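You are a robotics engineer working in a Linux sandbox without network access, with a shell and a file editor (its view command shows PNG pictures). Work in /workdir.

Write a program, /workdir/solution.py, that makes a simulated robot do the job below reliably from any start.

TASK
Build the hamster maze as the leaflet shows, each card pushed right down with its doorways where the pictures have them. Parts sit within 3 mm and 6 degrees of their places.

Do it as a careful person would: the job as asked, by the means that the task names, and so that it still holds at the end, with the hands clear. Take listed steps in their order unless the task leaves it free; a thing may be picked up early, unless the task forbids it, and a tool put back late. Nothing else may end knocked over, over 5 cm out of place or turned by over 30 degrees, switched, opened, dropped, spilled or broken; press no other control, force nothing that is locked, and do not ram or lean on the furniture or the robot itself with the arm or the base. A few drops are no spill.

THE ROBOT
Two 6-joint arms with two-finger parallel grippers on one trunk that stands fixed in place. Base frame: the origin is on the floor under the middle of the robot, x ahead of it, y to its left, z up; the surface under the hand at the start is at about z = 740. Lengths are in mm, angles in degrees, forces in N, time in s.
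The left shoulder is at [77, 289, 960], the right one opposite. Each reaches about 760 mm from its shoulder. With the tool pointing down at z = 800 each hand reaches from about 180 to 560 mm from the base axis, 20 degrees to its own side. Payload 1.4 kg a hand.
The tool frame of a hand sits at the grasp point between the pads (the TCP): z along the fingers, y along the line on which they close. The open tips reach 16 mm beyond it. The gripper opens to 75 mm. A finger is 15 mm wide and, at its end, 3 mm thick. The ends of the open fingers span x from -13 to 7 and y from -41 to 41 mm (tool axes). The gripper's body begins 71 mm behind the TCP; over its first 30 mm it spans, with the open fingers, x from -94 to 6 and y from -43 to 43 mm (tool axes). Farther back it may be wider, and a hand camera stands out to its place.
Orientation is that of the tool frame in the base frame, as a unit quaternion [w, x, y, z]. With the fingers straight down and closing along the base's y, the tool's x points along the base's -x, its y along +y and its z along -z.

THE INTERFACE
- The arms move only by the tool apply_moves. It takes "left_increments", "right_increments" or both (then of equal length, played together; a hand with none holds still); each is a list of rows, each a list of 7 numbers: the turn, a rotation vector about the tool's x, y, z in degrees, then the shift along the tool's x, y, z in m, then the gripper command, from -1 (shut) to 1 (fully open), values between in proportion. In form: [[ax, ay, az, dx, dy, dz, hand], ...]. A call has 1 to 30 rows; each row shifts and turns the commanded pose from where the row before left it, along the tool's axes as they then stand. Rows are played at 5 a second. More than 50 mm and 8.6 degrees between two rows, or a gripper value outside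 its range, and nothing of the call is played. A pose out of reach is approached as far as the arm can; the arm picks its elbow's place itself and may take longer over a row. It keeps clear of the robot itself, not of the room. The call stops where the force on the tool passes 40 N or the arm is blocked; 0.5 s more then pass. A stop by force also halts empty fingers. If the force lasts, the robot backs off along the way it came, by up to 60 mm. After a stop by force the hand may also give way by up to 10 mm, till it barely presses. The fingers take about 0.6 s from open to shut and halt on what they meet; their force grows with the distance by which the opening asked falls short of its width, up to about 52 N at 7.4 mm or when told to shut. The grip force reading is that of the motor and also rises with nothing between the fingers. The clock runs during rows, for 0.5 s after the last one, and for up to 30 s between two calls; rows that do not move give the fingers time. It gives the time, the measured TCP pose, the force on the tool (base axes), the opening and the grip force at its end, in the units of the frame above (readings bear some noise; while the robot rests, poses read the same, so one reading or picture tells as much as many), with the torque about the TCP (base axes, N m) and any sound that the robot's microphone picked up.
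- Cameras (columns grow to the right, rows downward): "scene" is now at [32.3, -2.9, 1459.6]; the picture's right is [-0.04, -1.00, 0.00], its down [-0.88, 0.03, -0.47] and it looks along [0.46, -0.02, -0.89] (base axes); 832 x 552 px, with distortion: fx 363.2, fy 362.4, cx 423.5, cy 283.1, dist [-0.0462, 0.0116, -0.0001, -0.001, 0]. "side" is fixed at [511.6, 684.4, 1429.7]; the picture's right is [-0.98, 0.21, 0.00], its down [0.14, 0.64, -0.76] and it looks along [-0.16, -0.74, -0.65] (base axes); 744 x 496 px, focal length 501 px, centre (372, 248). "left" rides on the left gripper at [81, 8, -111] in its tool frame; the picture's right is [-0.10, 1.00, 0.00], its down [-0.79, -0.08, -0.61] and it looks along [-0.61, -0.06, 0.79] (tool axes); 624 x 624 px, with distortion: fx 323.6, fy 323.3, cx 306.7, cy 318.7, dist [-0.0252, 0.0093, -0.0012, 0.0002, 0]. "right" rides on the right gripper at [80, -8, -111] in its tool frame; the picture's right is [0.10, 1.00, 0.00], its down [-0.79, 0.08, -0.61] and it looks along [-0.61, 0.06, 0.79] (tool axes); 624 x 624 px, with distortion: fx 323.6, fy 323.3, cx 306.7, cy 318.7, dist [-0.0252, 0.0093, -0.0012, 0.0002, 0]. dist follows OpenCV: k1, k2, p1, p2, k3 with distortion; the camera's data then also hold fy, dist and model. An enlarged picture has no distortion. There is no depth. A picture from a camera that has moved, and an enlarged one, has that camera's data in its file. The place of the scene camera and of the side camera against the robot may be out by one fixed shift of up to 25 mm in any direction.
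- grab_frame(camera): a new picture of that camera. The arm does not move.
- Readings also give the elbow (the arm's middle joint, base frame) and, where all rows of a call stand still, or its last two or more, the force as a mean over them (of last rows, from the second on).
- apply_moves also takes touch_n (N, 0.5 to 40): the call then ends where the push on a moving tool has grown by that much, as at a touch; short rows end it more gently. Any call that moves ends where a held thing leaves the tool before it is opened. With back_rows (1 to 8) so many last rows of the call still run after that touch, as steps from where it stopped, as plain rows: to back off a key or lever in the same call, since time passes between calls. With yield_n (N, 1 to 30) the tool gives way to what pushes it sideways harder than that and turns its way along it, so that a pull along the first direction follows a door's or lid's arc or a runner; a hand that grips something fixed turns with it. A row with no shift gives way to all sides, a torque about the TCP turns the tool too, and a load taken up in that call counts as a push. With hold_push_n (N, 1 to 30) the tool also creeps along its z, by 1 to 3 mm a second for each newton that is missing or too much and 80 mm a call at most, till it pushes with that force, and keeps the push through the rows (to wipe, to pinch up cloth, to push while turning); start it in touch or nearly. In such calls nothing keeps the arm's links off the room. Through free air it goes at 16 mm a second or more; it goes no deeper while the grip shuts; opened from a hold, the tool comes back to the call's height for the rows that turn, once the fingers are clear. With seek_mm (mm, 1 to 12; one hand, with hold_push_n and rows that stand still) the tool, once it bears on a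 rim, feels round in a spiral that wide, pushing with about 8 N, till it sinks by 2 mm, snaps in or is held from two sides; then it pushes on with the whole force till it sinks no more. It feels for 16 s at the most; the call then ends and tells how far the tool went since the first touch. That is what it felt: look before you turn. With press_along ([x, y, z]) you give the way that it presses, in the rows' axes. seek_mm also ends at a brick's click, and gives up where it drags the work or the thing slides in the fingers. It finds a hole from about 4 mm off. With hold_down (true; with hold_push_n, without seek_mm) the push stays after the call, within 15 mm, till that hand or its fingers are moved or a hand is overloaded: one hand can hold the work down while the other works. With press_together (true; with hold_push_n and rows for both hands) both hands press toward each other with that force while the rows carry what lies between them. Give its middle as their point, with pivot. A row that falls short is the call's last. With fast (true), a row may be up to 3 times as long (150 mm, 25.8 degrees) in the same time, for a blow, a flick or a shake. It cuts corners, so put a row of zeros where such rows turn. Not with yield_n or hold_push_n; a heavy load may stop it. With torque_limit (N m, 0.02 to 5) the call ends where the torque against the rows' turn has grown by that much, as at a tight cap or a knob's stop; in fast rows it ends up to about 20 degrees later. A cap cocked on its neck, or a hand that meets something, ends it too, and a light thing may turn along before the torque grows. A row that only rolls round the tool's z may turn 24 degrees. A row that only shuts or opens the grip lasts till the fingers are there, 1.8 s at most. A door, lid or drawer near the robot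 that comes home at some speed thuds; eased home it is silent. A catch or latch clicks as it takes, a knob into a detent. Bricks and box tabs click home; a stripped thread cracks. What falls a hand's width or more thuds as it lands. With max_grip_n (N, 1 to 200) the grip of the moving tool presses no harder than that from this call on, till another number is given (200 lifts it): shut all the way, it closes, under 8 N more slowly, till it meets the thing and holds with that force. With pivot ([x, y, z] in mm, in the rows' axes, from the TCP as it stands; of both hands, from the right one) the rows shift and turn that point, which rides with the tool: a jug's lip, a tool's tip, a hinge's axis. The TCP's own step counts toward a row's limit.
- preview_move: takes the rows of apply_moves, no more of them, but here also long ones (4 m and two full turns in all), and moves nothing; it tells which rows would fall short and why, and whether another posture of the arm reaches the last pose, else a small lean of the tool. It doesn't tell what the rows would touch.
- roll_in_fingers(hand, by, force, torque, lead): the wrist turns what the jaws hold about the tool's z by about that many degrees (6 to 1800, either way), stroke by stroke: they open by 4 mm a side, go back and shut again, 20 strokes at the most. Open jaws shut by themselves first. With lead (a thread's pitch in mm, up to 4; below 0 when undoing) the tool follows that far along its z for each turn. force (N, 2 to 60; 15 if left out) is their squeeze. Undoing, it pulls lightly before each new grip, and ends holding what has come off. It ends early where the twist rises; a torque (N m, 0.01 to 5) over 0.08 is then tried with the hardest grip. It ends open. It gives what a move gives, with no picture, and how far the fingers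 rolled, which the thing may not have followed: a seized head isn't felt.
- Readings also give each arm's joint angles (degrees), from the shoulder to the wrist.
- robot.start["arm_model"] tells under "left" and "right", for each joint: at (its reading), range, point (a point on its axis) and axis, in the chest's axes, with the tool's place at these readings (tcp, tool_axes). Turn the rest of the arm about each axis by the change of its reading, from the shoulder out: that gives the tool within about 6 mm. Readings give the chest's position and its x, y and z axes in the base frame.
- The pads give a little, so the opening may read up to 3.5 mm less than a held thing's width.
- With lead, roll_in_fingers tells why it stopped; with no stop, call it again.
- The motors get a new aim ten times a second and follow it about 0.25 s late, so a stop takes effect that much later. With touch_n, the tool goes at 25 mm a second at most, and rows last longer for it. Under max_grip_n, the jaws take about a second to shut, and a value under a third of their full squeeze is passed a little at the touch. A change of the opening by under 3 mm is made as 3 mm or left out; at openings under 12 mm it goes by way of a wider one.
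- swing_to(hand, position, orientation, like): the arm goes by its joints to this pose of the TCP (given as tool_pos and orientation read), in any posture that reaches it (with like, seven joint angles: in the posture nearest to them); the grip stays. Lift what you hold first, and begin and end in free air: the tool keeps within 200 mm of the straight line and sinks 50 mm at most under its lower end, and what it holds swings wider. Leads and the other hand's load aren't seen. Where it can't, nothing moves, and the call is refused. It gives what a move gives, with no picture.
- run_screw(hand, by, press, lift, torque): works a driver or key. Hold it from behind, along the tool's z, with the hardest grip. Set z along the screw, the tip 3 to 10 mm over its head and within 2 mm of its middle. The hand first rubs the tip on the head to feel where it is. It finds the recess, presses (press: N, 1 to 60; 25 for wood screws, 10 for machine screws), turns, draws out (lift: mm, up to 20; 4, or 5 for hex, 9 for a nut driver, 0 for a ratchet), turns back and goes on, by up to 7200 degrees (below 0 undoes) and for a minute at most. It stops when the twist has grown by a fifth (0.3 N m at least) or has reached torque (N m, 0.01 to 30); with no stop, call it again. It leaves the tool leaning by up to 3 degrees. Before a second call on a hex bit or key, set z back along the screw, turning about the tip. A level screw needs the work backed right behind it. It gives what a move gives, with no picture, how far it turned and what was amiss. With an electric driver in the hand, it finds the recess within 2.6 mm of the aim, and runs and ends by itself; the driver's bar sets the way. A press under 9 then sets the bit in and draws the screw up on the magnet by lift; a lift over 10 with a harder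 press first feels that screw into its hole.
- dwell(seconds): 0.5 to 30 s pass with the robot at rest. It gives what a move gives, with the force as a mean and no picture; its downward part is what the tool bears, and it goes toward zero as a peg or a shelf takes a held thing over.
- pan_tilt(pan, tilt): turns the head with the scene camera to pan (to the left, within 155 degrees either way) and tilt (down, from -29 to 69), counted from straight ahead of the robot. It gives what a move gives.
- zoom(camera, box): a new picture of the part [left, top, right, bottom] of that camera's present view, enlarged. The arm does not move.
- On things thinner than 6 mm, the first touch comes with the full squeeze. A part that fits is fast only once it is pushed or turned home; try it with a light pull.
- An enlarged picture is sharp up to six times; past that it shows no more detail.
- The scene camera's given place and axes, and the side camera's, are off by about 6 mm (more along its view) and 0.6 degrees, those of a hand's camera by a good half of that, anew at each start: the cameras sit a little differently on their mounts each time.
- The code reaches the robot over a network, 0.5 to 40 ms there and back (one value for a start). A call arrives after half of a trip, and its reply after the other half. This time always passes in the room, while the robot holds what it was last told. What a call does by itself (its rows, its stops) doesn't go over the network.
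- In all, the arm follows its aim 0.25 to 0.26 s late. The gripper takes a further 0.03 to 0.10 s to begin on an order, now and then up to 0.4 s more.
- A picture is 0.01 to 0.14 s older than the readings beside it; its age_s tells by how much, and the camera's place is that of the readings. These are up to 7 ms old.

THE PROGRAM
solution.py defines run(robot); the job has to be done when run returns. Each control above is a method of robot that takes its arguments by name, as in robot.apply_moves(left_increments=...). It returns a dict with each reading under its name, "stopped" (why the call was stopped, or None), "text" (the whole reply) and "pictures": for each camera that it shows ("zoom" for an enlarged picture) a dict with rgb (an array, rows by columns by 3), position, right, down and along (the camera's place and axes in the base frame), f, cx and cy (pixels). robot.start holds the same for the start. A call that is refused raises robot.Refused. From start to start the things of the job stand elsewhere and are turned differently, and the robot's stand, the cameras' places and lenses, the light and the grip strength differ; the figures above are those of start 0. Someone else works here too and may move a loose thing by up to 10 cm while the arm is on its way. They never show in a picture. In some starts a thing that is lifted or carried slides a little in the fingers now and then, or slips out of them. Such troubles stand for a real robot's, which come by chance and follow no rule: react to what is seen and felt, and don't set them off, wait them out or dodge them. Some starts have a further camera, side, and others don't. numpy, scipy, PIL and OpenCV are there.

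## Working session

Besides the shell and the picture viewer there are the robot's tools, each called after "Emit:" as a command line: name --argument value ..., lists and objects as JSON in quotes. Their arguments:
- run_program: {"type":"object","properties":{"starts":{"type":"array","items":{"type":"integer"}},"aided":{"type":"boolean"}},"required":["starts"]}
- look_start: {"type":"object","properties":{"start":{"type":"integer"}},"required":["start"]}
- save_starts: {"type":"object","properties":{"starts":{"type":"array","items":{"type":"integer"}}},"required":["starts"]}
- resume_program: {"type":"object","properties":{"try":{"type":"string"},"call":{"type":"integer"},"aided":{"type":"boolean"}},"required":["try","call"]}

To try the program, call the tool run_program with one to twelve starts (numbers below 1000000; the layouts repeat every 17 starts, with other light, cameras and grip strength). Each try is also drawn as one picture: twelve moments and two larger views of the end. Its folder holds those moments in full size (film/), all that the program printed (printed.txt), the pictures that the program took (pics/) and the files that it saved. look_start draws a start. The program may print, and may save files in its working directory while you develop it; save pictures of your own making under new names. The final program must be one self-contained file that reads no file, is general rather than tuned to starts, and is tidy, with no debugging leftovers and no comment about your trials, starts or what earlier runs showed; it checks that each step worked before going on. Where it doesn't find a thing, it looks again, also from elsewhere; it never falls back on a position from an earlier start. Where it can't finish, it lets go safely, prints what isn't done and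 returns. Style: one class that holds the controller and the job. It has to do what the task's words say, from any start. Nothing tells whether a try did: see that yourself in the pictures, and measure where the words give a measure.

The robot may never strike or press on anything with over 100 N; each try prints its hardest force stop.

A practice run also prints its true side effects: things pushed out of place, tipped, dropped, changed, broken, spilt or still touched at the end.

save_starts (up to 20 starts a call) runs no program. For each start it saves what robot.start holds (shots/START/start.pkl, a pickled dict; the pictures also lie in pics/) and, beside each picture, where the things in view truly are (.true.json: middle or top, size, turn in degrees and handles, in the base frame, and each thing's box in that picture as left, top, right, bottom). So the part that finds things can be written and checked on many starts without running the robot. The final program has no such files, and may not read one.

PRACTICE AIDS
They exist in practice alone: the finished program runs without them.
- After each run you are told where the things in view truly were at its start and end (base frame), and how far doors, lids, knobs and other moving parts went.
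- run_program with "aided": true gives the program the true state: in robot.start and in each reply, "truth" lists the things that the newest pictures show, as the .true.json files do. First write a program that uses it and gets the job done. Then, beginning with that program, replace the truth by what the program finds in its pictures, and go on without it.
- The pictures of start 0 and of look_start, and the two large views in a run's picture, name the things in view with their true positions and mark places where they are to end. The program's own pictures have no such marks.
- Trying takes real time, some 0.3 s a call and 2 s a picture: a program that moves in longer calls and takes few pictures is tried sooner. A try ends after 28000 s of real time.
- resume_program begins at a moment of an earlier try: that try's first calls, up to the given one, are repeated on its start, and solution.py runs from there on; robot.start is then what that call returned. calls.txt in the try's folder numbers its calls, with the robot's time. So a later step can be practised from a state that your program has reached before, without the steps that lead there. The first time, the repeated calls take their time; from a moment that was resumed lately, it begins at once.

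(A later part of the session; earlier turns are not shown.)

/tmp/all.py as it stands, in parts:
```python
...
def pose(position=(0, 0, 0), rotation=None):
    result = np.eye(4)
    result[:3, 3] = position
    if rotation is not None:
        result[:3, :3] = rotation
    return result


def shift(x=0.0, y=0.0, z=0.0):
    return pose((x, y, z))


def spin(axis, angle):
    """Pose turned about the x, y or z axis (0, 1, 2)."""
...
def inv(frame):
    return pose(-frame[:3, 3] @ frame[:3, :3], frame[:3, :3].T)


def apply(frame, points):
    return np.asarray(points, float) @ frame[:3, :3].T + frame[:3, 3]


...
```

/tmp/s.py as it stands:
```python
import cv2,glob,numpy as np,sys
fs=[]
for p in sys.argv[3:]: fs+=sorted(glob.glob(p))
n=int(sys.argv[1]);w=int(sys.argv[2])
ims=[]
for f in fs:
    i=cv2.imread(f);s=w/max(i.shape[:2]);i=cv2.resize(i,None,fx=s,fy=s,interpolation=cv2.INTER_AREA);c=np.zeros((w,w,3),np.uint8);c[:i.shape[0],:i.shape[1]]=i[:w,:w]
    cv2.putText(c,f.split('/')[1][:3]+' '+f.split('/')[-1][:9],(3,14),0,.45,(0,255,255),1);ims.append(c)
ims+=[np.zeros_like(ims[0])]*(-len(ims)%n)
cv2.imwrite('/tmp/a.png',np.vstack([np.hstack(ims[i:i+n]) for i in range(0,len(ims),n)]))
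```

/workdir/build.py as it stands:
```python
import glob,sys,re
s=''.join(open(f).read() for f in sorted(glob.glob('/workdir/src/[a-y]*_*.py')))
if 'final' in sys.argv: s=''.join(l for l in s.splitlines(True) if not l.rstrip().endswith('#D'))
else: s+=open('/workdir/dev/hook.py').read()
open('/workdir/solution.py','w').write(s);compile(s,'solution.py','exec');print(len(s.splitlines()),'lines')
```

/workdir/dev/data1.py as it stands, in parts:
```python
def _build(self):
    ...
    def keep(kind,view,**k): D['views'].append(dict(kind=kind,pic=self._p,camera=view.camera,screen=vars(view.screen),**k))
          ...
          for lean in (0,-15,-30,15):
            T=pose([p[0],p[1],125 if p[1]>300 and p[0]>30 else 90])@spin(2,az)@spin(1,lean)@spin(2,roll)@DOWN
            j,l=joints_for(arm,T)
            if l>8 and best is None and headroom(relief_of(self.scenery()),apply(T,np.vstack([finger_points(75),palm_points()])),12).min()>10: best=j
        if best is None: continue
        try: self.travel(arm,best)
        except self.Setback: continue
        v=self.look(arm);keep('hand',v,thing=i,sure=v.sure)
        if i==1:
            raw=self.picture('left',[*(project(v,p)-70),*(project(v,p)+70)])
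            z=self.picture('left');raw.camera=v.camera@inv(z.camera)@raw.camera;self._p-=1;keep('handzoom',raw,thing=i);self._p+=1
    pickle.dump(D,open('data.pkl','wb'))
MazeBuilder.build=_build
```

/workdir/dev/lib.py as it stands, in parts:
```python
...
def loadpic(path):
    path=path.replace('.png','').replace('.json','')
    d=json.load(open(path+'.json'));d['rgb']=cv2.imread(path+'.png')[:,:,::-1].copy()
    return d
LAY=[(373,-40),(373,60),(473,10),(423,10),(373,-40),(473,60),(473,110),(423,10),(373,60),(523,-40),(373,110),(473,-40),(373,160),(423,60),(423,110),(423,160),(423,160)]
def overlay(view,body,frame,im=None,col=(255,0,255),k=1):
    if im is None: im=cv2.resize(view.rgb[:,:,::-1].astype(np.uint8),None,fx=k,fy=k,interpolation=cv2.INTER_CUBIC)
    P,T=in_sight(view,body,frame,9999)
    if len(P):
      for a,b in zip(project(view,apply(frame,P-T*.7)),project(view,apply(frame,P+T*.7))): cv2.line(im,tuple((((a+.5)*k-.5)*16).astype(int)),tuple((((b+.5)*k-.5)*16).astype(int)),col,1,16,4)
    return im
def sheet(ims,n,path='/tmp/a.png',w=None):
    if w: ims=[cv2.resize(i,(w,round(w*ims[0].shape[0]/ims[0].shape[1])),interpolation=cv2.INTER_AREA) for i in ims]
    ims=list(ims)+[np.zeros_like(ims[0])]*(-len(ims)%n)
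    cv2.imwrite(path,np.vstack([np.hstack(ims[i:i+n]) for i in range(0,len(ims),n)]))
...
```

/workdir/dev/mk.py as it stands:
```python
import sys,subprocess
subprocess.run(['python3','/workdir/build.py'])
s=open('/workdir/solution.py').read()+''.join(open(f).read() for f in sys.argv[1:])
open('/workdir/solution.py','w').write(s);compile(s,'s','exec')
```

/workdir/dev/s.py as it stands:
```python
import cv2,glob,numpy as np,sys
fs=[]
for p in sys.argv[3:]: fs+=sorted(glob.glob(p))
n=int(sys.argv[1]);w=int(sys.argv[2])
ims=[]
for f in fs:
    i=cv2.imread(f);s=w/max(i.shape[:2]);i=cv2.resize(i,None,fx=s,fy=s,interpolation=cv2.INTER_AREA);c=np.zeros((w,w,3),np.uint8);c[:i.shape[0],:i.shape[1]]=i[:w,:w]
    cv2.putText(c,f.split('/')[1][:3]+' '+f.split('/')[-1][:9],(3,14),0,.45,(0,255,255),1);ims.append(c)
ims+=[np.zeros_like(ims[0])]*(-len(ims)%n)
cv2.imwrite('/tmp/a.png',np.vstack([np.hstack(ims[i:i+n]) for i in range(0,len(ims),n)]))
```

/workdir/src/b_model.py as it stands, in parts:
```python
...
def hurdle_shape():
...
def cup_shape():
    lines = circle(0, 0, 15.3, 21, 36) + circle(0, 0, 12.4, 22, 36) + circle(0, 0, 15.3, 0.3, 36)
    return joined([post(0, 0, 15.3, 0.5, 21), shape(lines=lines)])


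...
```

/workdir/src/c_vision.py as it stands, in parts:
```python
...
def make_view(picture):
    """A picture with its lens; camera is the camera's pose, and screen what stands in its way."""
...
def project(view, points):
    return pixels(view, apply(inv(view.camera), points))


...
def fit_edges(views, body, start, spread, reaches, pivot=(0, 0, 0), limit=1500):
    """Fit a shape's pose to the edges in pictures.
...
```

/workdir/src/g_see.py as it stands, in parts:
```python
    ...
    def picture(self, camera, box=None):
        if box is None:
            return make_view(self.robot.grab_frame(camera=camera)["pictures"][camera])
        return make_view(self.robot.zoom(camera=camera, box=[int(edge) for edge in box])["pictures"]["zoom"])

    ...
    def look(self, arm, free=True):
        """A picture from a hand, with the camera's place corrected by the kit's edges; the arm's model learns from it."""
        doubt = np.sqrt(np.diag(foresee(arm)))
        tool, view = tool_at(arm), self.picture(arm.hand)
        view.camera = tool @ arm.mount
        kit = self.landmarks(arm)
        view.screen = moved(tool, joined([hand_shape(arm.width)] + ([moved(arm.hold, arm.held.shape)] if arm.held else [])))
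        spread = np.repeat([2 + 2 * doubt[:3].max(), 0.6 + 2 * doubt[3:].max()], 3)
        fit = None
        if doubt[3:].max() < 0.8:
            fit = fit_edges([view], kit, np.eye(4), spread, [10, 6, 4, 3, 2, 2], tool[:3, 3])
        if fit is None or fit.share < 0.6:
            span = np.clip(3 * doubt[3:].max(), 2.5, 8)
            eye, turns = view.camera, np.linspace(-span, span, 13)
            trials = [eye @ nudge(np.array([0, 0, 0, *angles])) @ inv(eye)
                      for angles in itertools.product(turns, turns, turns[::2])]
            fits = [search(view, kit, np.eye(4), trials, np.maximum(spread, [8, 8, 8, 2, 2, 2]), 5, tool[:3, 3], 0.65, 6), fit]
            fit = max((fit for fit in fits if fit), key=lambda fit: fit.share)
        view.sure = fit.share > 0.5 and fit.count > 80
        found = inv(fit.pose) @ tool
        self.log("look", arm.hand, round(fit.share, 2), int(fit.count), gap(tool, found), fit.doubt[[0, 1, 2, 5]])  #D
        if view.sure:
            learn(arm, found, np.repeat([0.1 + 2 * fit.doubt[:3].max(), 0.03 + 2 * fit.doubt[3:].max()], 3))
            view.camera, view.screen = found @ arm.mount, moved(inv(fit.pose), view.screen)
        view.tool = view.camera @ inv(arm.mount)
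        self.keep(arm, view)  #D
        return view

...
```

Emit:
run_program --starts '[17,19]' --aided true

```text
start 17: the program ran to its end; ended at 45 s after 27 calls; force stops 0; side effects: none; picture: runs/013_start17/film.png
truly, at the start (base frame, mm): striped hurdle middle [537.0, 96.0, 746.0], turned 92.0 degrees; striped hurdle middle [277.0, 370.0, 749.0], turned 44.0 degrees; purple treat cup middle [517.0, 13.0, 768.0], turned -5.0 degrees; blue maze card middle [388.0, 150.0, 785.0], turned 0.0 degrees; yellow maze card middle [388.0, 212.0, 785.0], turned 0.0 degrees; pink maze card middle [408.0, -272.0, 785.0], turned 0.0 degrees; white maze card middle [408.0, -324.0, 785.0], turned 0.0 degrees; orange maze card middle [408.0, -220.0, 785.0], turned 0.0 degrees; green start gate middle [448.0, -385.0, 795.0], turned -90.0 degrees; red goal gate middle [373.0, -385.0, 795.0], turned -90.0 degrees; black maze flag middle [473.0, 287.0, 814.0], turned -90.0 degrees; maze base middle [373.0, -40.0, 788.0], turned -90.0 degrees; hamster maze kit board middle [373.0, -40.0, 758.0], turned -90.0 degrees; hamster maze leaflet middle [672.0, 28.0, 873.0], turned -86.0 degrees
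truly, at the end (base frame, mm): striped hurdle middle [537.0, 96.0, 746.0], turned 92.0 degrees; striped hurdle middle [277.0, 370.0, 749.0], turned 44.0 degrees; purple treat cup middle [517.0, 13.0, 768.0], turned -5.0 degrees; blue maze card middle [388.0, 150.0, 785.0], turned 0.0 degrees; yellow maze card middle [388.0, 212.0, 785.0], turned 0.0 degrees; pink maze card middle [408.0, -272.0, 785.0], turned 0.0 degrees; white maze card middle [408.0, -324.0, 785.0], turned 0.0 degrees; orange maze card middle [408.0, -220.0, 785.0], turned 0.0 degrees; green start gate middle [448.0, -385.0, 795.0], turned -90.0 degrees; red goal gate middle [373.0, -385.0, 795.0], turned -90.0 degrees; black maze flag middle [473.0, 287.0, 814.0], turned -90.0 degrees; hamster maze leaflet middle [672.0, 28.0, 873.0], turned -86.0 degrees; maze base middle [373.0, -40.0, 788.0], turned -90.0 degrees; hamster maze kit board middle [373.0, -40.0, 758.0], turned -90.0 degrees
real 62

start 19: the program ran to its end; ended at 27 s after 21 calls; force stops 0; side effects: none; picture: runs/013_start19/film.png
truly, at the start (base frame, mm): striped hurdle middle [315.0, 241.0, 762.0], turned 17.0 degrees; striped hurdle middle [541.0, 393.0, 766.0], turned -129.0 degrees; purple treat cup middle [481.0, 395.0, 768.0], turned 69.0 degrees; blue maze card middle [488.0, 200.0, 785.0], turned 0.0 degrees; yellow maze card middle [488.0, 262.0, 785.0], turned 0.0 degrees; pink maze card middle [508.0, -222.0, 785.0], turned 0.0 degrees; white maze card middle [508.0, -274.0, 785.0], turned 0.0 degrees; orange maze card middle [508.0, -170.0, 785.0], turned 0.0 degrees; green start gate middle [548.0, -335.0, 795.0], turned -90.0 degrees; red goal gate middle [473.0, -335.0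, 795.0], turned -90.0 degrees; black maze flag middle [573.0, 337.0, 814.0], turned -90.0 degrees
truly, at the end (base frame, mm): striped hurdle middle [315.0, 241.0, 762.0], turned 17.0 degrees; striped hurdle middle [541.0, 393.0, 766.0], turned -129.0 degrees; purple treat cup middle [481.0, 395.0, 768.0], turned 69.0 degrees; blue maze card middle [488.0, 200.0, 785.0], turned 0.0 degrees; yellow maze card middle [488.0, 262.0, 785.0], turned 0.0 degrees; pink maze card middle [508.0, -222.0, 785.0], turned 0.0 degrees; white maze card middle [508.0, -274.0, 785.0], turned 0.0 degrees; orange maze card middle [508.0, -170.0, 785.0], turned 0.0 degrees; green start gate middle [548.0, -335.0, 795.0], turned -90.0 degrees; red goal gate middle [473.0, -335.0, 795.0], turned -90.0 degrees; black maze flag middle [573.0, 337.0, 814.0], turned -90.0 degrees; hamster maze leaflet middle [759.0, 111.0, 873.0], turned -87.0 degrees; maze base middle [473.0, 10.0, 788.0], turned -90.0 degrees; hamster maze kit board middle [473.0, 10.0, 758.0], turned -90.0 degrees
real 43
```

```bash
cd /workdir && python3 dev/s.py 5 320 'runs/013_start17/pics/0[0-9][1-9]*.png' 'runs/013_start17/pics/010*.png' 'runs/013_start19/pics/00[7-9]*.png' 'runs/013_start19/pics/01*.png'; ./L 17; ./L 19; python3 -c "
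import pickle;D=pickle.load(open('runs/013_start17/data.pkl','rb'));print([(v['kind'],v['pic']) for v in D['views']])"; ls runs/013_start17/pics | grep png | tr '\n' ' '
```

```text
 4 mount left 0.97 [-2.75 2.21 1.14 -0.47 -0.57 -0.19]
 7 kit 0.82 [373.58 -44.55 768.69] [0.3 -0.33 -0.01]
 7 leaflet 0.64 [204.65 60.43 -17.05] 4.74
 16 look left 0.87 695 [-1.8 -3.75 -13.81 -0.07 -2.25 -1.81] [0.39 0.31 0.43 0.04]
 16 route 1 0 77
 19 look left 0.84 592 [-0.58 -5.09 3.73 -0.07 0.2 0.08] [0.12 0.06 0.2 0.02]
 19 route 7 0 96
 22 look left 0.61 325 [-1.61 -3.22 -2.65 -0.92 0.51 0.51] [0.24 0.36 0.6 0.06]
 24 route 7 0 82
 27 look left 0.84 420 [0.41 -0.44 -0.23 0.35 -0.47 0.13] [0.09 0.07 0.11 0.03]
 4 mount left 0.98 [0.75 1.65 1.33 -0.09 -0.1 -0.15]
 7 kit 0.79 [464.5 15.79 773.02] [0.06 -0.25 0.35]
 7 leaflet 0.9 [193.62 94.86 -17.12] 3.16
 16 look left 0.77 619 [7.91 3.12 -17.92 0.58 0.61 -0.9] [0.35 0.31 0.49 0.04]
 16 route 1 0 35
 18 look left 0.79 635 [3.64 -1.61 1.04 -0.07 0.05 0.02] [0.1 0.13 0.25 0.03]
 18 route 1 0 64
 21 look left 0.8 313 [0.76 -0.69 0.78 0.14 -0.25 0.03] [0.2 0.14 0.14 0.04]
[('whole', 3), ('tile', 4), ('tile', 5), ('tile', 6), ('tile', 7), ('zoom', 8), ('zoom', 9), ('zoom', 10), ('hand', 12), ('hand', 13), ('handzoom', 14), ('hand', 15)]
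000_left.png 000_right.png 000_scene.png 000_side.png 005_left.png 008_scene.png 009_scene.png 010_zoom.png 011_zoom.png 012_zoom.png 013_zoom.png 014_zoom.png 015_zoom.png 016_zoom.png 017_left.png 021_left.png 025_left.png 026_zoom.png 027_left.png 031_left.png 
```

View /tmp/a.png

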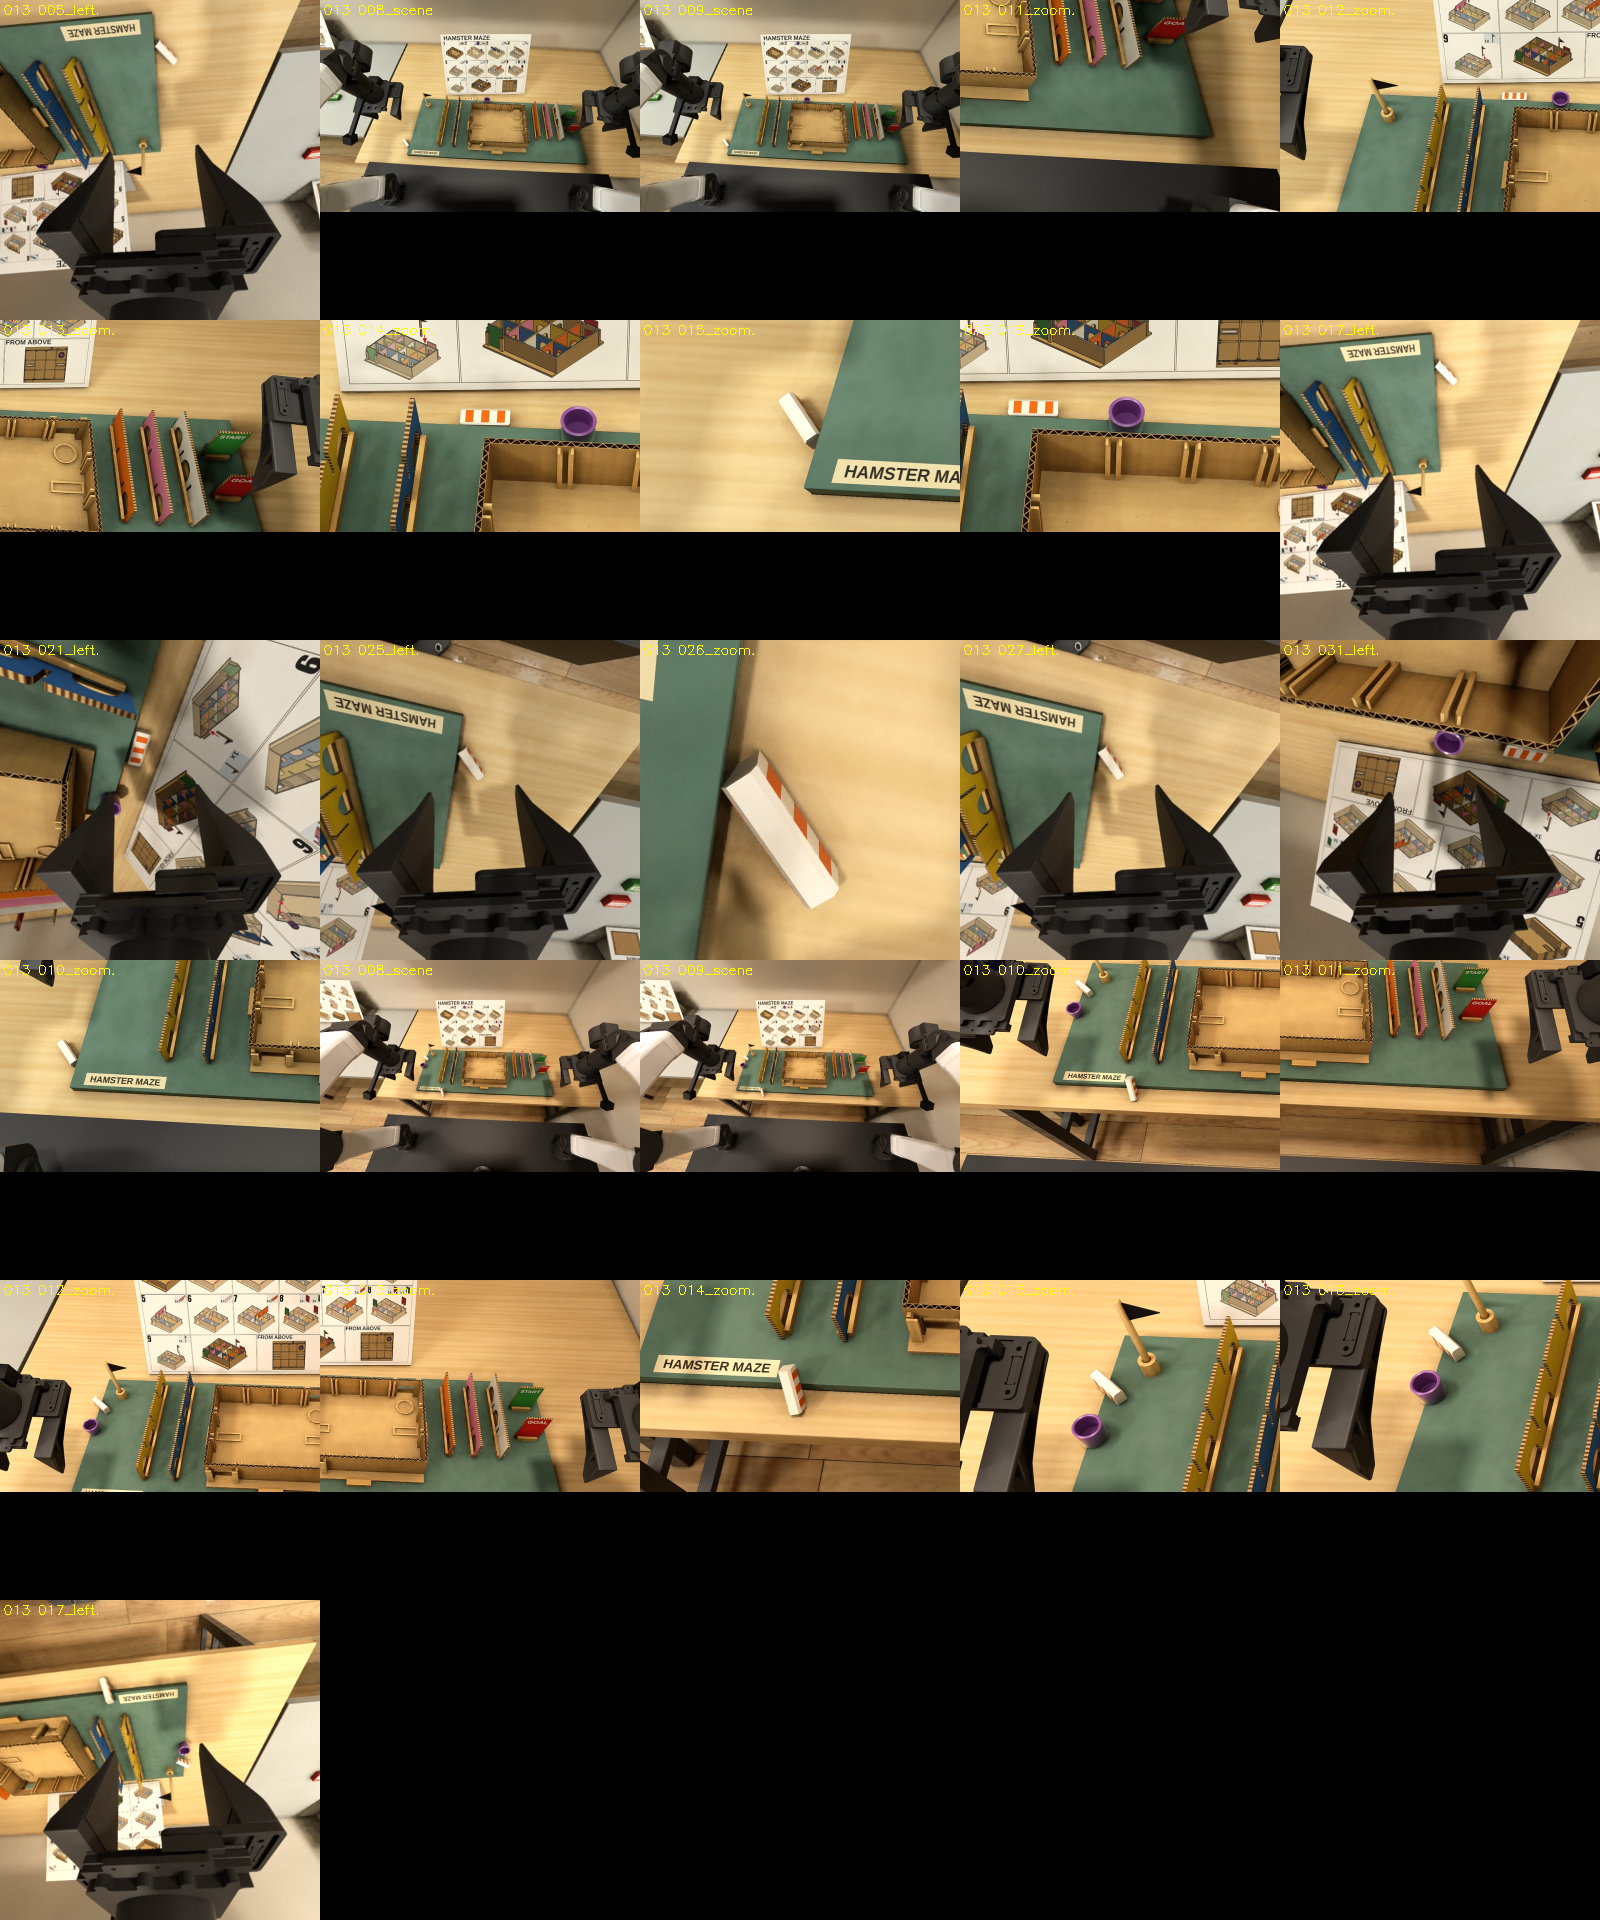

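```bash
cd /workdir && python3 - <<'E'
s=open('dev/data1.py').read()
a=s.index("        if i==1:");b=s.index("    pickle.dump")
s=s[:a]+"""        c=np.clip(project(v,p),71,552);raw=self.picture('left',[*(c-70),*(c+70)])
        raw.camera=v.camera@inv(v.given)@raw.camera;keep('handzoom',raw,thing=i)
"""+s[b:]
open('dev/data1.py','w').write(s)
s=open('src/g_see.py').read()
s=s.replace("        view.camera = tool @ arm.mount\n","        view.given, view.camera = view.camera, tool @ arm.mount\n")
open('src/g_see.py','w').write(s)
E
python3 dev/mk.py dev/data1.py
```

```text
1115 lines
```

Emit:
run_program --starts '[20,22,23,24,25,26,27,28,29,33]' --aided true

```text
start 20: the program ran to its end; ended at 27 s after 25 calls; force stops 0; side effects: none; picture: runs/014_start20/film.png
truly, at the start (base frame, mm): striped hurdle middle [283.0, 306.0, 766.0], turned -61.0 degrees; striped hurdle middle [413.0, 229.0, 766.0], turned -27.0 degrees; purple treat cup middle [374.0, 418.0, 751.0], turned 50.0 degrees; blue maze card middle [438.0, 200.0, 785.0], turned 0.0 degrees; yellow maze card middle [438.0, 262.0, 785.0], turned 0.0 degrees; pink maze card middle [458.0, -222.0, 785.0], turned 0.0 degrees; white maze card middle [458.0, -274.0, 785.0], turned 0.0 degrees; orange maze card middle [458.0, -170.0, 785.0], turned 0.0 degrees; green start gate middle [498.0, -335.0, 795.0], turned -90.0 degrees; red goal gate middle [423.0, -335.0, 795.0], turned -90.0 degrees; black maze flag middle [523.0, 337.0, 814.0], turned -90.0 degrees
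truly, at the end (base frame, mm): striped hurdle middle [283.0, 306.0, 766.0], turned -61.0 degrees; striped hurdle middle [413.0, 229.0, 766.0], turned -27.0 degrees; purple treat cup middle [374.0, 418.0, 751.0], turned 50.0 degrees; blue maze card middle [438.0, 200.0, 785.0], turned 0.0 degrees; yellow maze card middle [438.0, 262.0, 785.0], turned 0.0 degrees; pink maze card middle [458.0, -222.0, 785.0], turned 0.0 degrees; white maze card middle [458.0, -274.0, 785.0], turned 0.0 degrees; orange maze card middle [458.0, -170.0, 785.0], turned 0.0 degrees; green start gate middle [498.0, -335.0, 795.0], turned -90.0 degrees; red goal gate middle [423.0, -335.0, 795.0], turned -90.0 degrees; black maze flag middle [523.0, 337.0, 814.0], turned -90.0 degrees; maze base middle [423.0, 10.0, 788.0], turned -90.0 degrees; hamster maze kit board middle [423.0, 10.0, 758.0], turned -90.0 degrees
real 73

start 22: the program ran to its end; ended at 34 s after 26 calls; force stops 0; side effects: none; picture: runs/014_start22/film.png
truly, at the start (base frame, mm): striped hurdle middle [635.0, 414.0, 746.0], turned 89.0 degrees; striped hurdle middle [426.0, 378.0, 766.0], turned -172.0 degrees; purple treat cup middle [561.0, 470.0, 751.0], turned -175.0 degrees; blue maze card middle [488.0, 250.0, 785.0], turned 0.0 degrees; yellow maze card middle [488.0, 312.0, 785.0], turned 0.0 degrees; pink maze card middle [508.0, -172.0, 785.0], turned 0.0 degrees; white maze card middle [508.0, -224.0, 785.0], turned 0.0 degrees; orange maze card middle [508.0, -120.0, 785.0], turned 0.0 degrees; green start gate middle [548.0, -285.0, 795.0], turned -90.0 degrees; red goal gate middle [473.0, -285.0, 795.0], turned -90.0 degrees; black maze flag middle [573.0, 387.0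, 814.0], turned -90.0 degrees
truly, at the end (base frame, mm): striped hurdle middle [635.0, 414.0, 746.0], turned 89.0 degrees; striped hurdle middle [426.0, 378.0, 766.0], turned -172.0 degrees; purple treat cup middle [561.0, 470.0, 751.0], turned -175.0 degrees; blue maze card middle [488.0, 250.0, 785.0], turned 0.0 degrees; yellow maze card middle [488.0, 312.0, 785.0], turned 0.0 degrees; pink maze card middle [508.0, -172.0, 785.0], turned 0.0 degrees; white maze card middle [508.0, -224.0, 785.0], turned 0.0 degrees; orange maze card middle [508.0, -120.0, 785.0], turned 0.0 degrees; green start gate middle [548.0, -285.0, 795.0], turned -90.0 degrees; red goal gate middle [473.0, -285.0, 795.0], turned -90.0 degrees; black maze flag middle [573.0, 387.0, 814.0], turned -90.0 degrees; maze base middle [473.0, 60.0, 788.0], turned -90.0 degrees
real 75

start 23: the program ran to its end; ended at 34 s after 26 calls; force stops 0; side effects: none; picture: runs/014_start23/film.png
truly, at the start (base frame, mm): striped hurdle middle [455.0, 425.0, 766.0], turned -56.0 degrees; striped hurdle middle [492.0, 491.0, 766.0], turned 157.0 degrees; purple treat cup middle [300.0, 469.0, 755.0], turned 88.0 degrees; blue maze card middle [488.0, 300.0, 785.0], turned 0.0 degrees; yellow maze card middle [488.0, 362.0, 785.0], turned 0.0 degrees; pink maze card middle [508.0, -122.0, 785.0], turned 0.0 degrees; white maze card middle [508.0, -174.0, 785.0], turned 0.0 degrees; orange maze card middle [508.0, -70.0, 785.0], turned 0.0 degrees; green start gate middle [548.0, -235.0, 795.0], turned -90.0 degrees; red goal gate middle [473.0, -235.0, 795.0], turned -90.0 degrees; black maze flag middle [573.0, 437.0, 814.0], turned -90.0 degrees; maze base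 middle [473.0, 110.0, 788.0], turned -90.0 degrees; hamster maze kit board middle [473.0, 110.0, 758.0], turned -90.0 degrees
truly, at the end (base frame, mm): striped hurdle middle [455.0, 425.0, 766.0], turned -56.0 degrees; striped hurdle middle [492.0, 491.0, 766.0], turned 157.0 degrees; purple treat cup middle [300.0, 469.0, 755.0], turned 88.0 degrees; blue maze card middle [488.0, 300.0, 785.0], turned 0.0 degrees; yellow maze card middle [488.0, 362.0, 785.0], turned 0.0 degrees; pink maze card middle [508.0, -122.0, 785.0], turned 0.0 degrees; white maze card middle [508.0, -174.0, 785.0], turned 0.0 degrees; orange maze card middle [508.0, -70.0, 785.0], turned 0.0 degrees; green start gate middle [548.0, -235.0, 795.0], turned -90.0 degrees; red goal gate middle [473.0, -235.0, 795.0], turned -90.0 degrees; black maze flag middle [573.0, 437.0, 814.0], turned -90.0 degrees; maze base middle [473.0, 110.0, 788.0], turned -90.0 degrees; hamster maze kit board middle [473.0, 110.0, 758.0], turned -90.0 degrees
real 88

start 24: the program ran to its end; ended at 33 s after 26 calls; force stops 0; side effects: none; picture: runs/014_start24/film.png
truly, at the start (base frame, mm): striped hurdle middle [331.0, 346.0, 766.0], turned -107.0 degrees; striped hurdle middle [259.0, 38.0, 746.0], turned 104.0 degrees; purple treat cup middle [457.0, 429.0, 755.0], turned -5.0 degrees; blue maze card middle [438.0, 200.0, 785.0], turned 0.0 degrees; yellow maze card middle [438.0, 262.0, 785.0], turned 0.0 degrees; pink maze card middle [458.0, -222.0, 785.0], turned 0.0 degrees; white maze card middle [458.0, -274.0, 785.0], turned 0.0 degrees; orange maze card middle [458.0, -170.0, 785.0], turned 0.0 degrees; green start gate middle [498.0, -335.0, 795.0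], turned -90.0 degrees; red goal gate middle [423.0, -335.0, 795.0], turned -90.0 degrees; black maze flag middle [523.0, 337.0, 814.0], turned -90.0 degrees; maze base middle [423.0, 10.0, 788.0], turned -90.0 degrees; hamster maze kit board middle [423.0, 10.0, 758.0], turned -90.0 degrees; hamster maze leaflet middle [725.0, 88.0, 873.0], turned -89.0 degrees
truly, at the end (base frame, mm): striped hurdle middle [331.0, 346.0, 766.0], turned -107.0 degrees; striped hurdle middle [259.0, 38.0, 746.0], turned 104.0 degrees; purple treat cup middle [457.0, 429.0, 755.0], turned -5.0 degrees; blue maze card middle [438.0, 200.0, 785.0], turned 0.0 degrees; yellow maze card middle [438.0, 262.0, 785.0], turned 0.0 degrees; pink maze card middle [458.0, -222.0, 785.0], turned 0.0 degrees; white maze card middle [458.0, -274.0, 785.0], turned 0.0 degrees; orange maze card middle [458.0, -170.0, 785.0], turned 0.0 degrees; green start gate middle [498.0, -335.0, 795.0], turned -90.0 degrees; red goal gate middle [423.0, -335.0, 795.0], turned -90.0 degrees; black maze flag middle [523.0, 337.0, 814.0], turned -90.0 degrees; maze base middle [423.0, 10.0, 788.0], turned -90.0 degrees; hamster maze leaflet middle [725.0, 88.0, 873.0], turned -89.0 degrees; hamster maze kit board middle [423.0, 10.0, 758.0], turned -90.0 degrees
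real 76

start 25: the program ran to its end; ended at 29 s after 25 calls; force stops 0; side effects: none; picture: runs/014_start25/film.png
truly, at the start (base frame, mm): striped hurdle middle [391.0, 406.0, 766.0], turned -110.0 degrees; striped hurdle middle [205.0, 143.0, 746.0], turned 64.0 degrees; purple treat cup middle [206.0, 304.0, 755.0], turned -91.0 degrees; blue maze card middle [388.0, 250.0, 785.0], turned 0.0 degrees; yellow maze card middle [388.0, 312.0, 785.0], turned 0.0 degrees; pink maze card middle [408.0, -172.0, 785.0], turned 0.0 degrees; white maze card middle [408.0, -224.0, 785.0], turned 0.0 degrees; orange maze card middle [408.0, -120.0, 785.0], turned 0.0 degrees; green start gate middle [448.0, -285.0, 795.0], turned -90.0 degrees; red goal gate middle [373.0, -285.0, 795.0], turned -90.0 degrees; black maze flag middle [473.0, 387.0, 814.0], turned -90.0 degrees; maze base middle [373.0, 60.0, 788.0], turned -90.0 degrees; hamster maze kit board middle [373.0, 60.0, 758.0], turned -90.0 degrees
truly, at the end (base frame, mm): striped hurdle middle [391.0, 406.0, 766.0], turned -110.0 degrees; striped hurdle middle [205.0, 143.0, 746.0], turned 64.0 degrees; purple treat cup middle [206.0, 304.0, 755.0], turned -91.0 degrees; blue maze card middle [388.0, 250.0, 785.0], turned 0.0 degrees; yellow maze card middle [388.0, 312.0, 785.0], turned 0.0 degrees; pink maze card middle [408.0, -172.0, 785.0], turned 0.0 degrees; white maze card middle [408.0, -224.0, 785.0], turned 0.0 degrees; orange maze card middle [408.0, -120.0, 785.0], turned 0.0 degrees; green start gate middle [448.0, -285.0, 795.0], turned -90.0 degrees; red goal gate middle [373.0, -285.0, 795.0], turned -90.0 degrees; black maze flag middle [473.0, 387.0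, 814.0], turned -90.0 degrees; maze base middle [373.0, 60.0, 788.0], turned -90.0 degrees; hamster maze kit board middle [373.0, 60.0, 758.0], turned -90.0 degrees
real 54

start 26: the program ran to its end; ended at 31 s after 25 calls; force stops 0; side effects: none; picture: runs/014_start26/film.png
truly, at the start (base frame, mm): striped hurdle middle [461.0, 237.0, 766.0], turned 175.0 degrees; striped hurdle middle [646.0, 127.0, 766.0], turned 180.0 degrees; purple treat cup middle [495.0, 374.0, 751.0], turned 180.0 degrees; blue maze card middle [538.0, 150.0, 785.0], turned 0.0 degrees; yellow maze card middle [538.0, 212.0, 785.0], turned 0.0 degrees; pink maze card middle [558.0, -272.0, 785.0], turned 0.0 degrees; white maze card middle [558.0, -324.0, 785.0], turned 0.0 degrees; orange maze card middle [558.0, -220.0, 785.0], turned 0.0 degrees; green start gate middle [598.0, -385.0, 795.0], turned -90.0 degrees; red goal gate middle [523.0, -385.0, 795.0], turned -90.0 degrees; black maze flag middle [623.0, 287.0, 814.0], turned -90.0 degrees
truly, at the end (base frame, mm): striped hurdle middle [461.0, 237.0, 766.0], turned 175.0 degrees; striped hurdle middle [646.0, 127.0, 766.0], turned 180.0 degrees; purple treat cup middle [495.0, 374.0, 751.0], turned 180.0 degrees; blue maze card middle [538.0, 150.0, 785.0], turned 0.0 degrees; yellow maze card middle [538.0, 212.0, 785.0], turned 0.0 degrees; pink maze card middle [558.0, -272.0, 785.0], turned 0.0 degrees; white maze card middle [558.0, -324.0, 785.0], turned 0.0 degrees; orange maze card middle [558.0, -220.0, 785.0], turned 0.0 degrees; green start gate middle [598.0, -385.0, 795.0], turned -90.0 degrees; red goal gate middle [523.0, -385.0, 795.0], turned -90.0 degrees; black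 maze flag middle [623.0, 287.0, 814.0], turned -90.0 degrees; maze base middle [523.0, -40.0, 788.0], turned -90.0 degrees; hamster maze kit board middle [523.0, -40.0, 758.0], turned -90.0 degrees
real 58

start 27: the program ran to its end; ended at 32 s after 26 calls; force stops 0; side effects: none; picture: runs/014_start27/film.png
truly, at the start (base frame, mm): striped hurdle middle [491.0, 527.0, 749.0], turned -158.0 degrees; striped hurdle middle [226.0, 480.0, 766.0], turned 140.0 degrees; purple treat cup middle [208.0, 423.0, 751.0], turned 103.0 degrees; blue maze card middle [388.0, 300.0, 785.0], turned 0.0 degrees; yellow maze card middle [388.0, 362.0, 785.0], turned 0.0 degrees; pink maze card middle [408.0, -122.0, 785.0], turned 0.0 degrees; white maze card middle [408.0, -174.0, 785.0], turned 0.0 degrees; orange maze card middle [408.0, -70.0, 785.0], turned 0.0 degrees; green start gate middle [448.0, -235.0, 795.0], turned -90.0 degrees; red goal gate middle [373.0, -235.0, 795.0], turned -90.0 degrees; black maze flag middle [473.0, 436.0, 814.0], turned -90.0 degrees; maze base middle [373.0, 110.0, 788.0], turned -90.0 degrees; hamster maze kit board middle [373.0, 110.0, 758.0], turned -90.0 degrees
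truly, at the end (base frame, mm): striped hurdle middle [491.0, 527.0, 749.0], turned -158.0 degrees; striped hurdle middle [226.0, 480.0, 766.0], turned 140.0 degrees; purple treat cup middle [208.0, 423.0, 751.0], turned 103.0 degrees; blue maze card middle [388.0, 300.0, 785.0], turned 0.0 degrees; yellow maze card middle [388.0, 362.0, 785.0], turned 0.0 degrees; pink maze card middle [408.0, -122.0, 785.0], turned 0.0 degrees; white maze card middle [408.0, -174.0, 785.0], turned 0.0 degrees; orange maze card middle [408.0, -70.0, 785.0], turned 0.0 degrees; green start gate middle [448.0, -235.0, 795.0], turned -90.0 degrees; red goal gate middle [373.0, -235.0, 795.0], turned -90.0 degrees; black maze flag middle [473.0, 436.0, 814.0], turned -90.0 degrees; maze base middle [373.0, 110.0, 788.0], turned -90.0 degrees; hamster maze kit board middle [373.0, 110.0, 758.0], turned -90.0 degrees
real 78

start 28: the program ran to its end; ended at 27 s after 25 calls; force stops 0; side effects: none; picture: runs/014_start28/film.png
truly, at the start (base frame, mm): striped hurdle middle [390.0, 333.0, 766.0], turned 47.0 degrees; striped hurdle middle [338.0, 326.0, 766.0], turned 120.0 degrees; purple treat cup middle [298.0, 57.0, 755.0], turned 86.0 degrees; blue maze card middle [488.0, 150.0, 785.0], turned 0.0 degrees; yellow maze card middle [488.0, 212.0, 785.0], turned 0.0 degrees; pink maze card middle [508.0, -272.0, 785.0], turned 0.0 degrees; white maze card middle [508.0, -324.0, 785.0], turned 0.0 degrees; orange maze card middle [508.0, -220.0, 785.0], turned 0.0 degrees; green start gate middle [548.0, -385.0, 795.0], turned -90.0 degrees; red goal gate middle [473.0, -385.0, 795.0], turned -90.0 degrees; black maze flag middle [573.0, 287.0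, 814.0], turned -90.0 degrees
truly, at the end (base frame, mm): striped hurdle middle [390.0, 333.0, 766.0], turned 47.0 degrees; striped hurdle middle [338.0, 326.0, 766.0], turned 120.0 degrees; purple treat cup middle [298.0, 57.0, 755.0], turned 86.0 degrees; blue maze card middle [488.0, 150.0, 785.0], turned 0.0 degrees; yellow maze card middle [488.0, 212.0, 785.0], turned 0.0 degrees; pink maze card middle [508.0, -272.0, 785.0], turned 0.0 degrees; white maze card middle [508.0, -324.0, 785.0], turned 0.0 degrees; orange maze card middle [508.0, -220.0, 785.0], turned 0.0 degrees; green start gate middle [548.0, -385.0, 795.0], turned -90.0 degrees; red goal gate middle [473.0, -385.0, 795.0], turned -90.0 degrees; black maze flag middle [573.0, 287.0, 814.0], turned -90.0 degrees; maze base middle [473.0, -40.0, 788.0], turned -90.0 degrees; hamster maze kit board middle [473.0, -40.0, 758.0], turned -90.0 degrees
real 75

start 29: the program ran to its end; ended at 30 s after 25 calls; force stops 0; side effects: none; picture: runs/014_start29/film.png
truly, at the start (base frame, mm): striped hurdle middle [225.0, 449.0, 766.0], turned 103.0 degrees; striped hurdle middle [377.0, 564.0, 746.0], turned 9.0 degrees; purple treat cup middle [236.0, 567.0, 755.0], turned 2.0 degrees; blue maze card middle [388.0, 350.0, 785.0], turned 0.0 degrees; yellow maze card middle [388.0, 412.0, 785.0], turned 0.0 degrees; pink maze card middle [408.0, -72.0, 785.0], turned 0.0 degrees; white maze card middle [408.0, -124.0, 785.0], turned 0.0 degrees; orange maze card middle [408.0, -20.0, 785.0], turned 0.0 degrees; green start gate middle [448.0, -185.0, 795.0], turned -90.0 degrees; red goal gate middle [373.0, -185.0, 795.0], turned -90.0 degrees; black maze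 flag middle [473.0, 487.0, 814.0], turned -90.0 degrees; maze base middle [373.0, 160.0, 788.0], turned -90.0 degrees; hamster maze kit board middle [373.0, 160.0, 758.0], turned -90.0 degrees
truly, at the end (base frame, mm): striped hurdle middle [225.0, 449.0, 766.0], turned 103.0 degrees; striped hurdle middle [377.0, 564.0, 746.0], turned 9.0 degrees; purple treat cup middle [236.0, 567.0, 755.0], turned 2.0 degrees; blue maze card middle [388.0, 350.0, 785.0], turned 0.0 degrees; yellow maze card middle [388.0, 412.0, 785.0], turned 0.0 degrees; pink maze card middle [408.0, -72.0, 785.0], turned 0.0 degrees; white maze card middle [408.0, -124.0, 785.0], turned 0.0 degrees; orange maze card middle [408.0, -20.0, 785.0], turned 0.0 degrees; green start gate middle [448.0, -185.0, 795.0], turned -90.0 degrees; red goal gate middle [373.0, -185.0, 795.0], turned -90.0 degrees; black maze flag middle [473.0, 487.0, 814.0], turned -90.0 degrees; maze base middle [373.0, 160.0, 788.0], turned -90.0 degrees; hamster maze kit board middle [373.0, 160.0, 758.0], turned -90.0 degrees
real 75

start 33: the program ran to its end; ended at 32 s after 26 calls; force stops 0; side effects: none; picture: runs/014_start33/film.png
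truly, at the start (base frame, mm): striped hurdle middle [413.0, 516.0, 766.0], turned 137.0 degrees; striped hurdle middle [471.0, 317.0, 766.0], turned -171.0 degrees; purple treat cup middle [270.0, 570.0, 751.0], turned -45.0 degrees; blue maze card middle [438.0, 350.0, 785.0], turned 0.0 degrees; yellow maze card middle [438.0, 412.0, 785.0], turned 0.0 degrees; pink maze card middle [458.0, -72.0, 785.0], turned 0.0 degrees; white maze card middle [458.0, -124.0, 785.0], turned 0.0 degrees; orange maze card middle [458.0, -20.0, 785.0], turned 0.0 degrees; green start gate middle [498.0, -185.0, 795.0], turned -90.0 degrees; red goal gate middle [423.0, -185.0, 795.0], turned -90.0 degrees; black maze flag middle [523.0, 487.0, 814.0], turned -90.0 degrees
truly, at the end (base frame, mm): striped hurdle middle [413.0, 516.0, 766.0], turned 137.0 degrees; striped hurdle middle [471.0, 317.0, 766.0], turned -171.0 degrees; purple treat cup middle [270.0, 570.0, 751.0], turned -45.0 degrees; blue maze card middle [438.0, 350.0, 785.0], turned 0.0 degrees; yellow maze card middle [438.0, 412.0, 785.0], turned 0.0 degrees; pink maze card middle [458.0, -72.0, 785.0], turned 0.0 degrees; white maze card middle [458.0, -124.0, 785.0], turned 0.0 degrees; orange maze card middle [458.0, -20.0, 785.0], turned 0.0 degrees; green start gate middle [498.0, -185.0, 795.0], turned -90.0 degrees; red goal gate middle [423.0, -185.0, 795.0], turned -90.0 degrees; black maze flag middle [523.0, 487.0, 814.0], turned -90.0 degrees; maze base middle [423.0, 160.0, 788.0], turned -90.0 degrees
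real 76
```

```bash
cd /workdir && cat >> dev/lib.py <<'E'
def load_data(run):
    D=pickle.load(open(run+'/data.pkl','rb'));fs=sorted(f for f in glob.glob(run+'/pics/*.png') if '/000_' not in f)
    n=int(run.split('start')[1]);cx,cy=LAY[n%17]
    for t in D['things']: t['p']=np.array(t['centre'])-[cx,cy,757]
    for v in D['views']:
        v['file']=fs[v['pic']-1]
    D['n']=n;D['room']=Bag(**D['room']);return D
def data_view(v):
    w=make_view(loadpic(v['file']));w.camera=v['camera'];w.screen=Bag(**v['screen']);return w
DATA=sorted(glob.glob('/workdir/runs/01[34]_start*'))
E
cat > dev/t20.py <<'E'
exec(open('/workdir/dev/lib.py').read())
ims=[];h=[]
for run in DATA:
    D=load_data(run)
    for v in D['views']:
        if v['kind']=='handzoom':
            im=cv2.imread(v['file']);t=D['things'][v['thing']]
            cv2.putText(im,'%d %s %d'%(D['n'],t['name'][:6],t['tilt']),(5,40),0,1.3,(255,0,0),3);ims.append(im)
sheet(ims,8,w=200)
E
python3 dev/t20.py; for s in 20 22 23 24 25 26 27 28 29 33; do echo $s $(./L $s | grep -E "look|leaflet" | awk '{printf "%s:%s/%s ", substr($2,1,2),$3=="left"?$4:$3,$3=="left"?$5:""}'); done
```

```text
20 le:0.82/ lo:0.84/674 lo:0.67/912 lo:0.88/1275 lo:0.91/218
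22 le:0.68/ lo:0.83/661 lo:0.89/193 lo:0.85/673 lo:0.91/128
23 le:0.83/ lo:0.63/505 lo:0.87/699 lo:0.89/364 lo:0.89/227
24 le:0.83/ lo:0.81/645 lo:0.73/906 lo:0.79/582 lo:0.93/175
25 le:0.72/ lo:0.78/624 lo:0.83/966
26 le:0.81/ lo:0.8/638 lo:0.66/529 lo:0.85/535 lo:0.94/202
27 le:0.93/ lo:0.8/638 lo:0.91/245 lo:0.74/391 lo:0.83/699
28 le:0.77/ lo:0.85/677 lo:0.62/912 lo:0.89/583 lo:0.86/688
29 le:0.76/ lo:0.87/697 lo:0.84/682 lo:0.92/284 lo:0.94/108
33 le:0.73/ lo:0.83/667 lo:0.9/496 lo:0.88/960 lo:0.98/92
```

View /tmp/a.png

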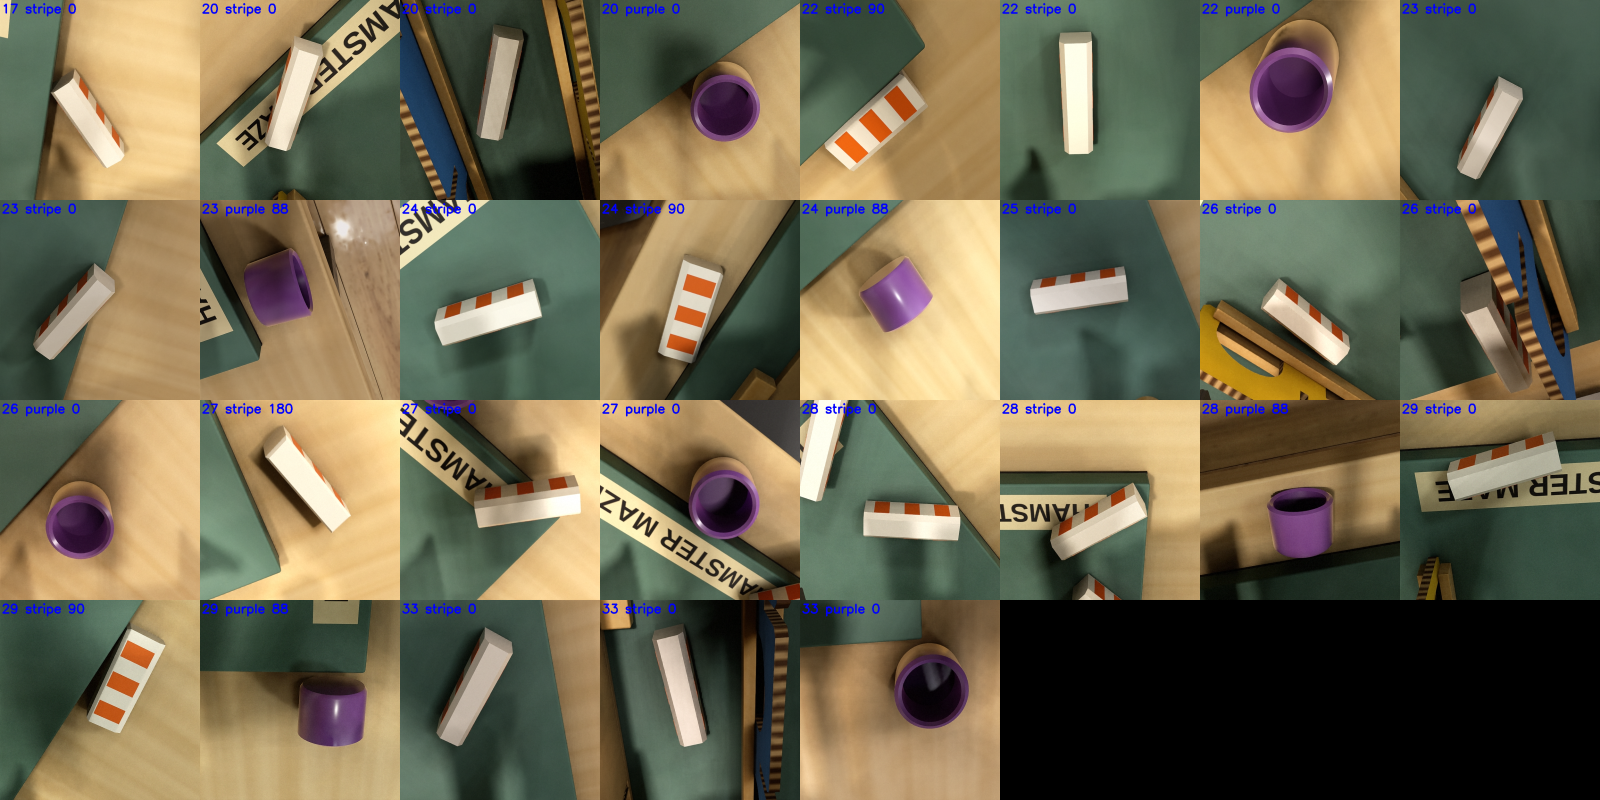

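```bash
cd /workdir && cat > dev/t21.py <<'E'
exec(open('/workdir/dev/lib.py').read())
H,C=hurdle_shape(),cup_shape()
def true_poses(t):
    cup='cup' in t['name'];c=shift(z=-11 if cup else -9);out=[]
    if t['tilt'] in(0,180): out=[spin(2,t['yaw'])@spin(0,t['tilt'])]
    elif t['tilt']==46: out=[spin(2,t['yaw'])@spin(1,s*46) for s in(1,-1)]
    elif cup: out=[spin(2,a)@spin(0,88) for a in range(0,360,15)]
    else: out=[spin(2,t['yaw'])@spin(0,s*90) for s in(1,-1)]
    return [pose(t['p'])@o@c for o in out]
if __name__=='__main__':
  ims=[]
  for n,i in((22,0),(24,1),(29,1),(27,0),(24,0),(24,2),(29,2),(22,2)):
    D=load_data([r for r in DATA if r.endswith('t%d'%n)][0]);t=D['things'][i];B=C if 'cup' in t['name'] else H
    vs=[data_view(v) for v in D['views'] if v.get('thing')==i and v['kind'] in('handzoom',)]
    f=max((fit_edges(vs,B,T,[2,2,2,3,3,5],[25,15,10,6,4,3],(0,0,9)) for T in true_poses(t)),key=lambda f:f.share)
    print(n,f.share,f.step)
    im=overlay(vs[0],B,f.pose,k=1,col=(0,255,0));c=project(vs[0],apply(f.pose,[0,0,9])).astype(int);c=np.clip(c,200,424);ims.append(im[c[1]-200:c[1]+200,c[0]-200:c[0]+200])
  sheet(ims,4)
E
python3 dev/t21.py
```

```text
22 0.5515366933635764 [ 0.14  0.28 -0.09 -4.22  0.17 -0.06]
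24 0.6187706491878243 [-0.06 -0.26  0.06 -2.03 -0.14  0.14]
29 0.607368042289808 [-0.44 -1.97 -0.32  1.77 -0.18  0.5 ]
27 0.7921372904675081 [-0.13 -0.13  0.33  0.84  1.26  0.42]
24 0.5632962817887226 [-0.22  0.25  0.85  2.13 -0.18 -0.01]
24 0.4665921138057226 [ 0.73 -0.05  0.92  4.45 -3.37 -0.03]
29 0.3314012801274657 [-0.46 -0.36 -0.25 -0.03 -0.88  0.62]
22 0.5333333333333333 [ 0.39 -0.27  1.49 -2.02  2.8  -1.12]
```

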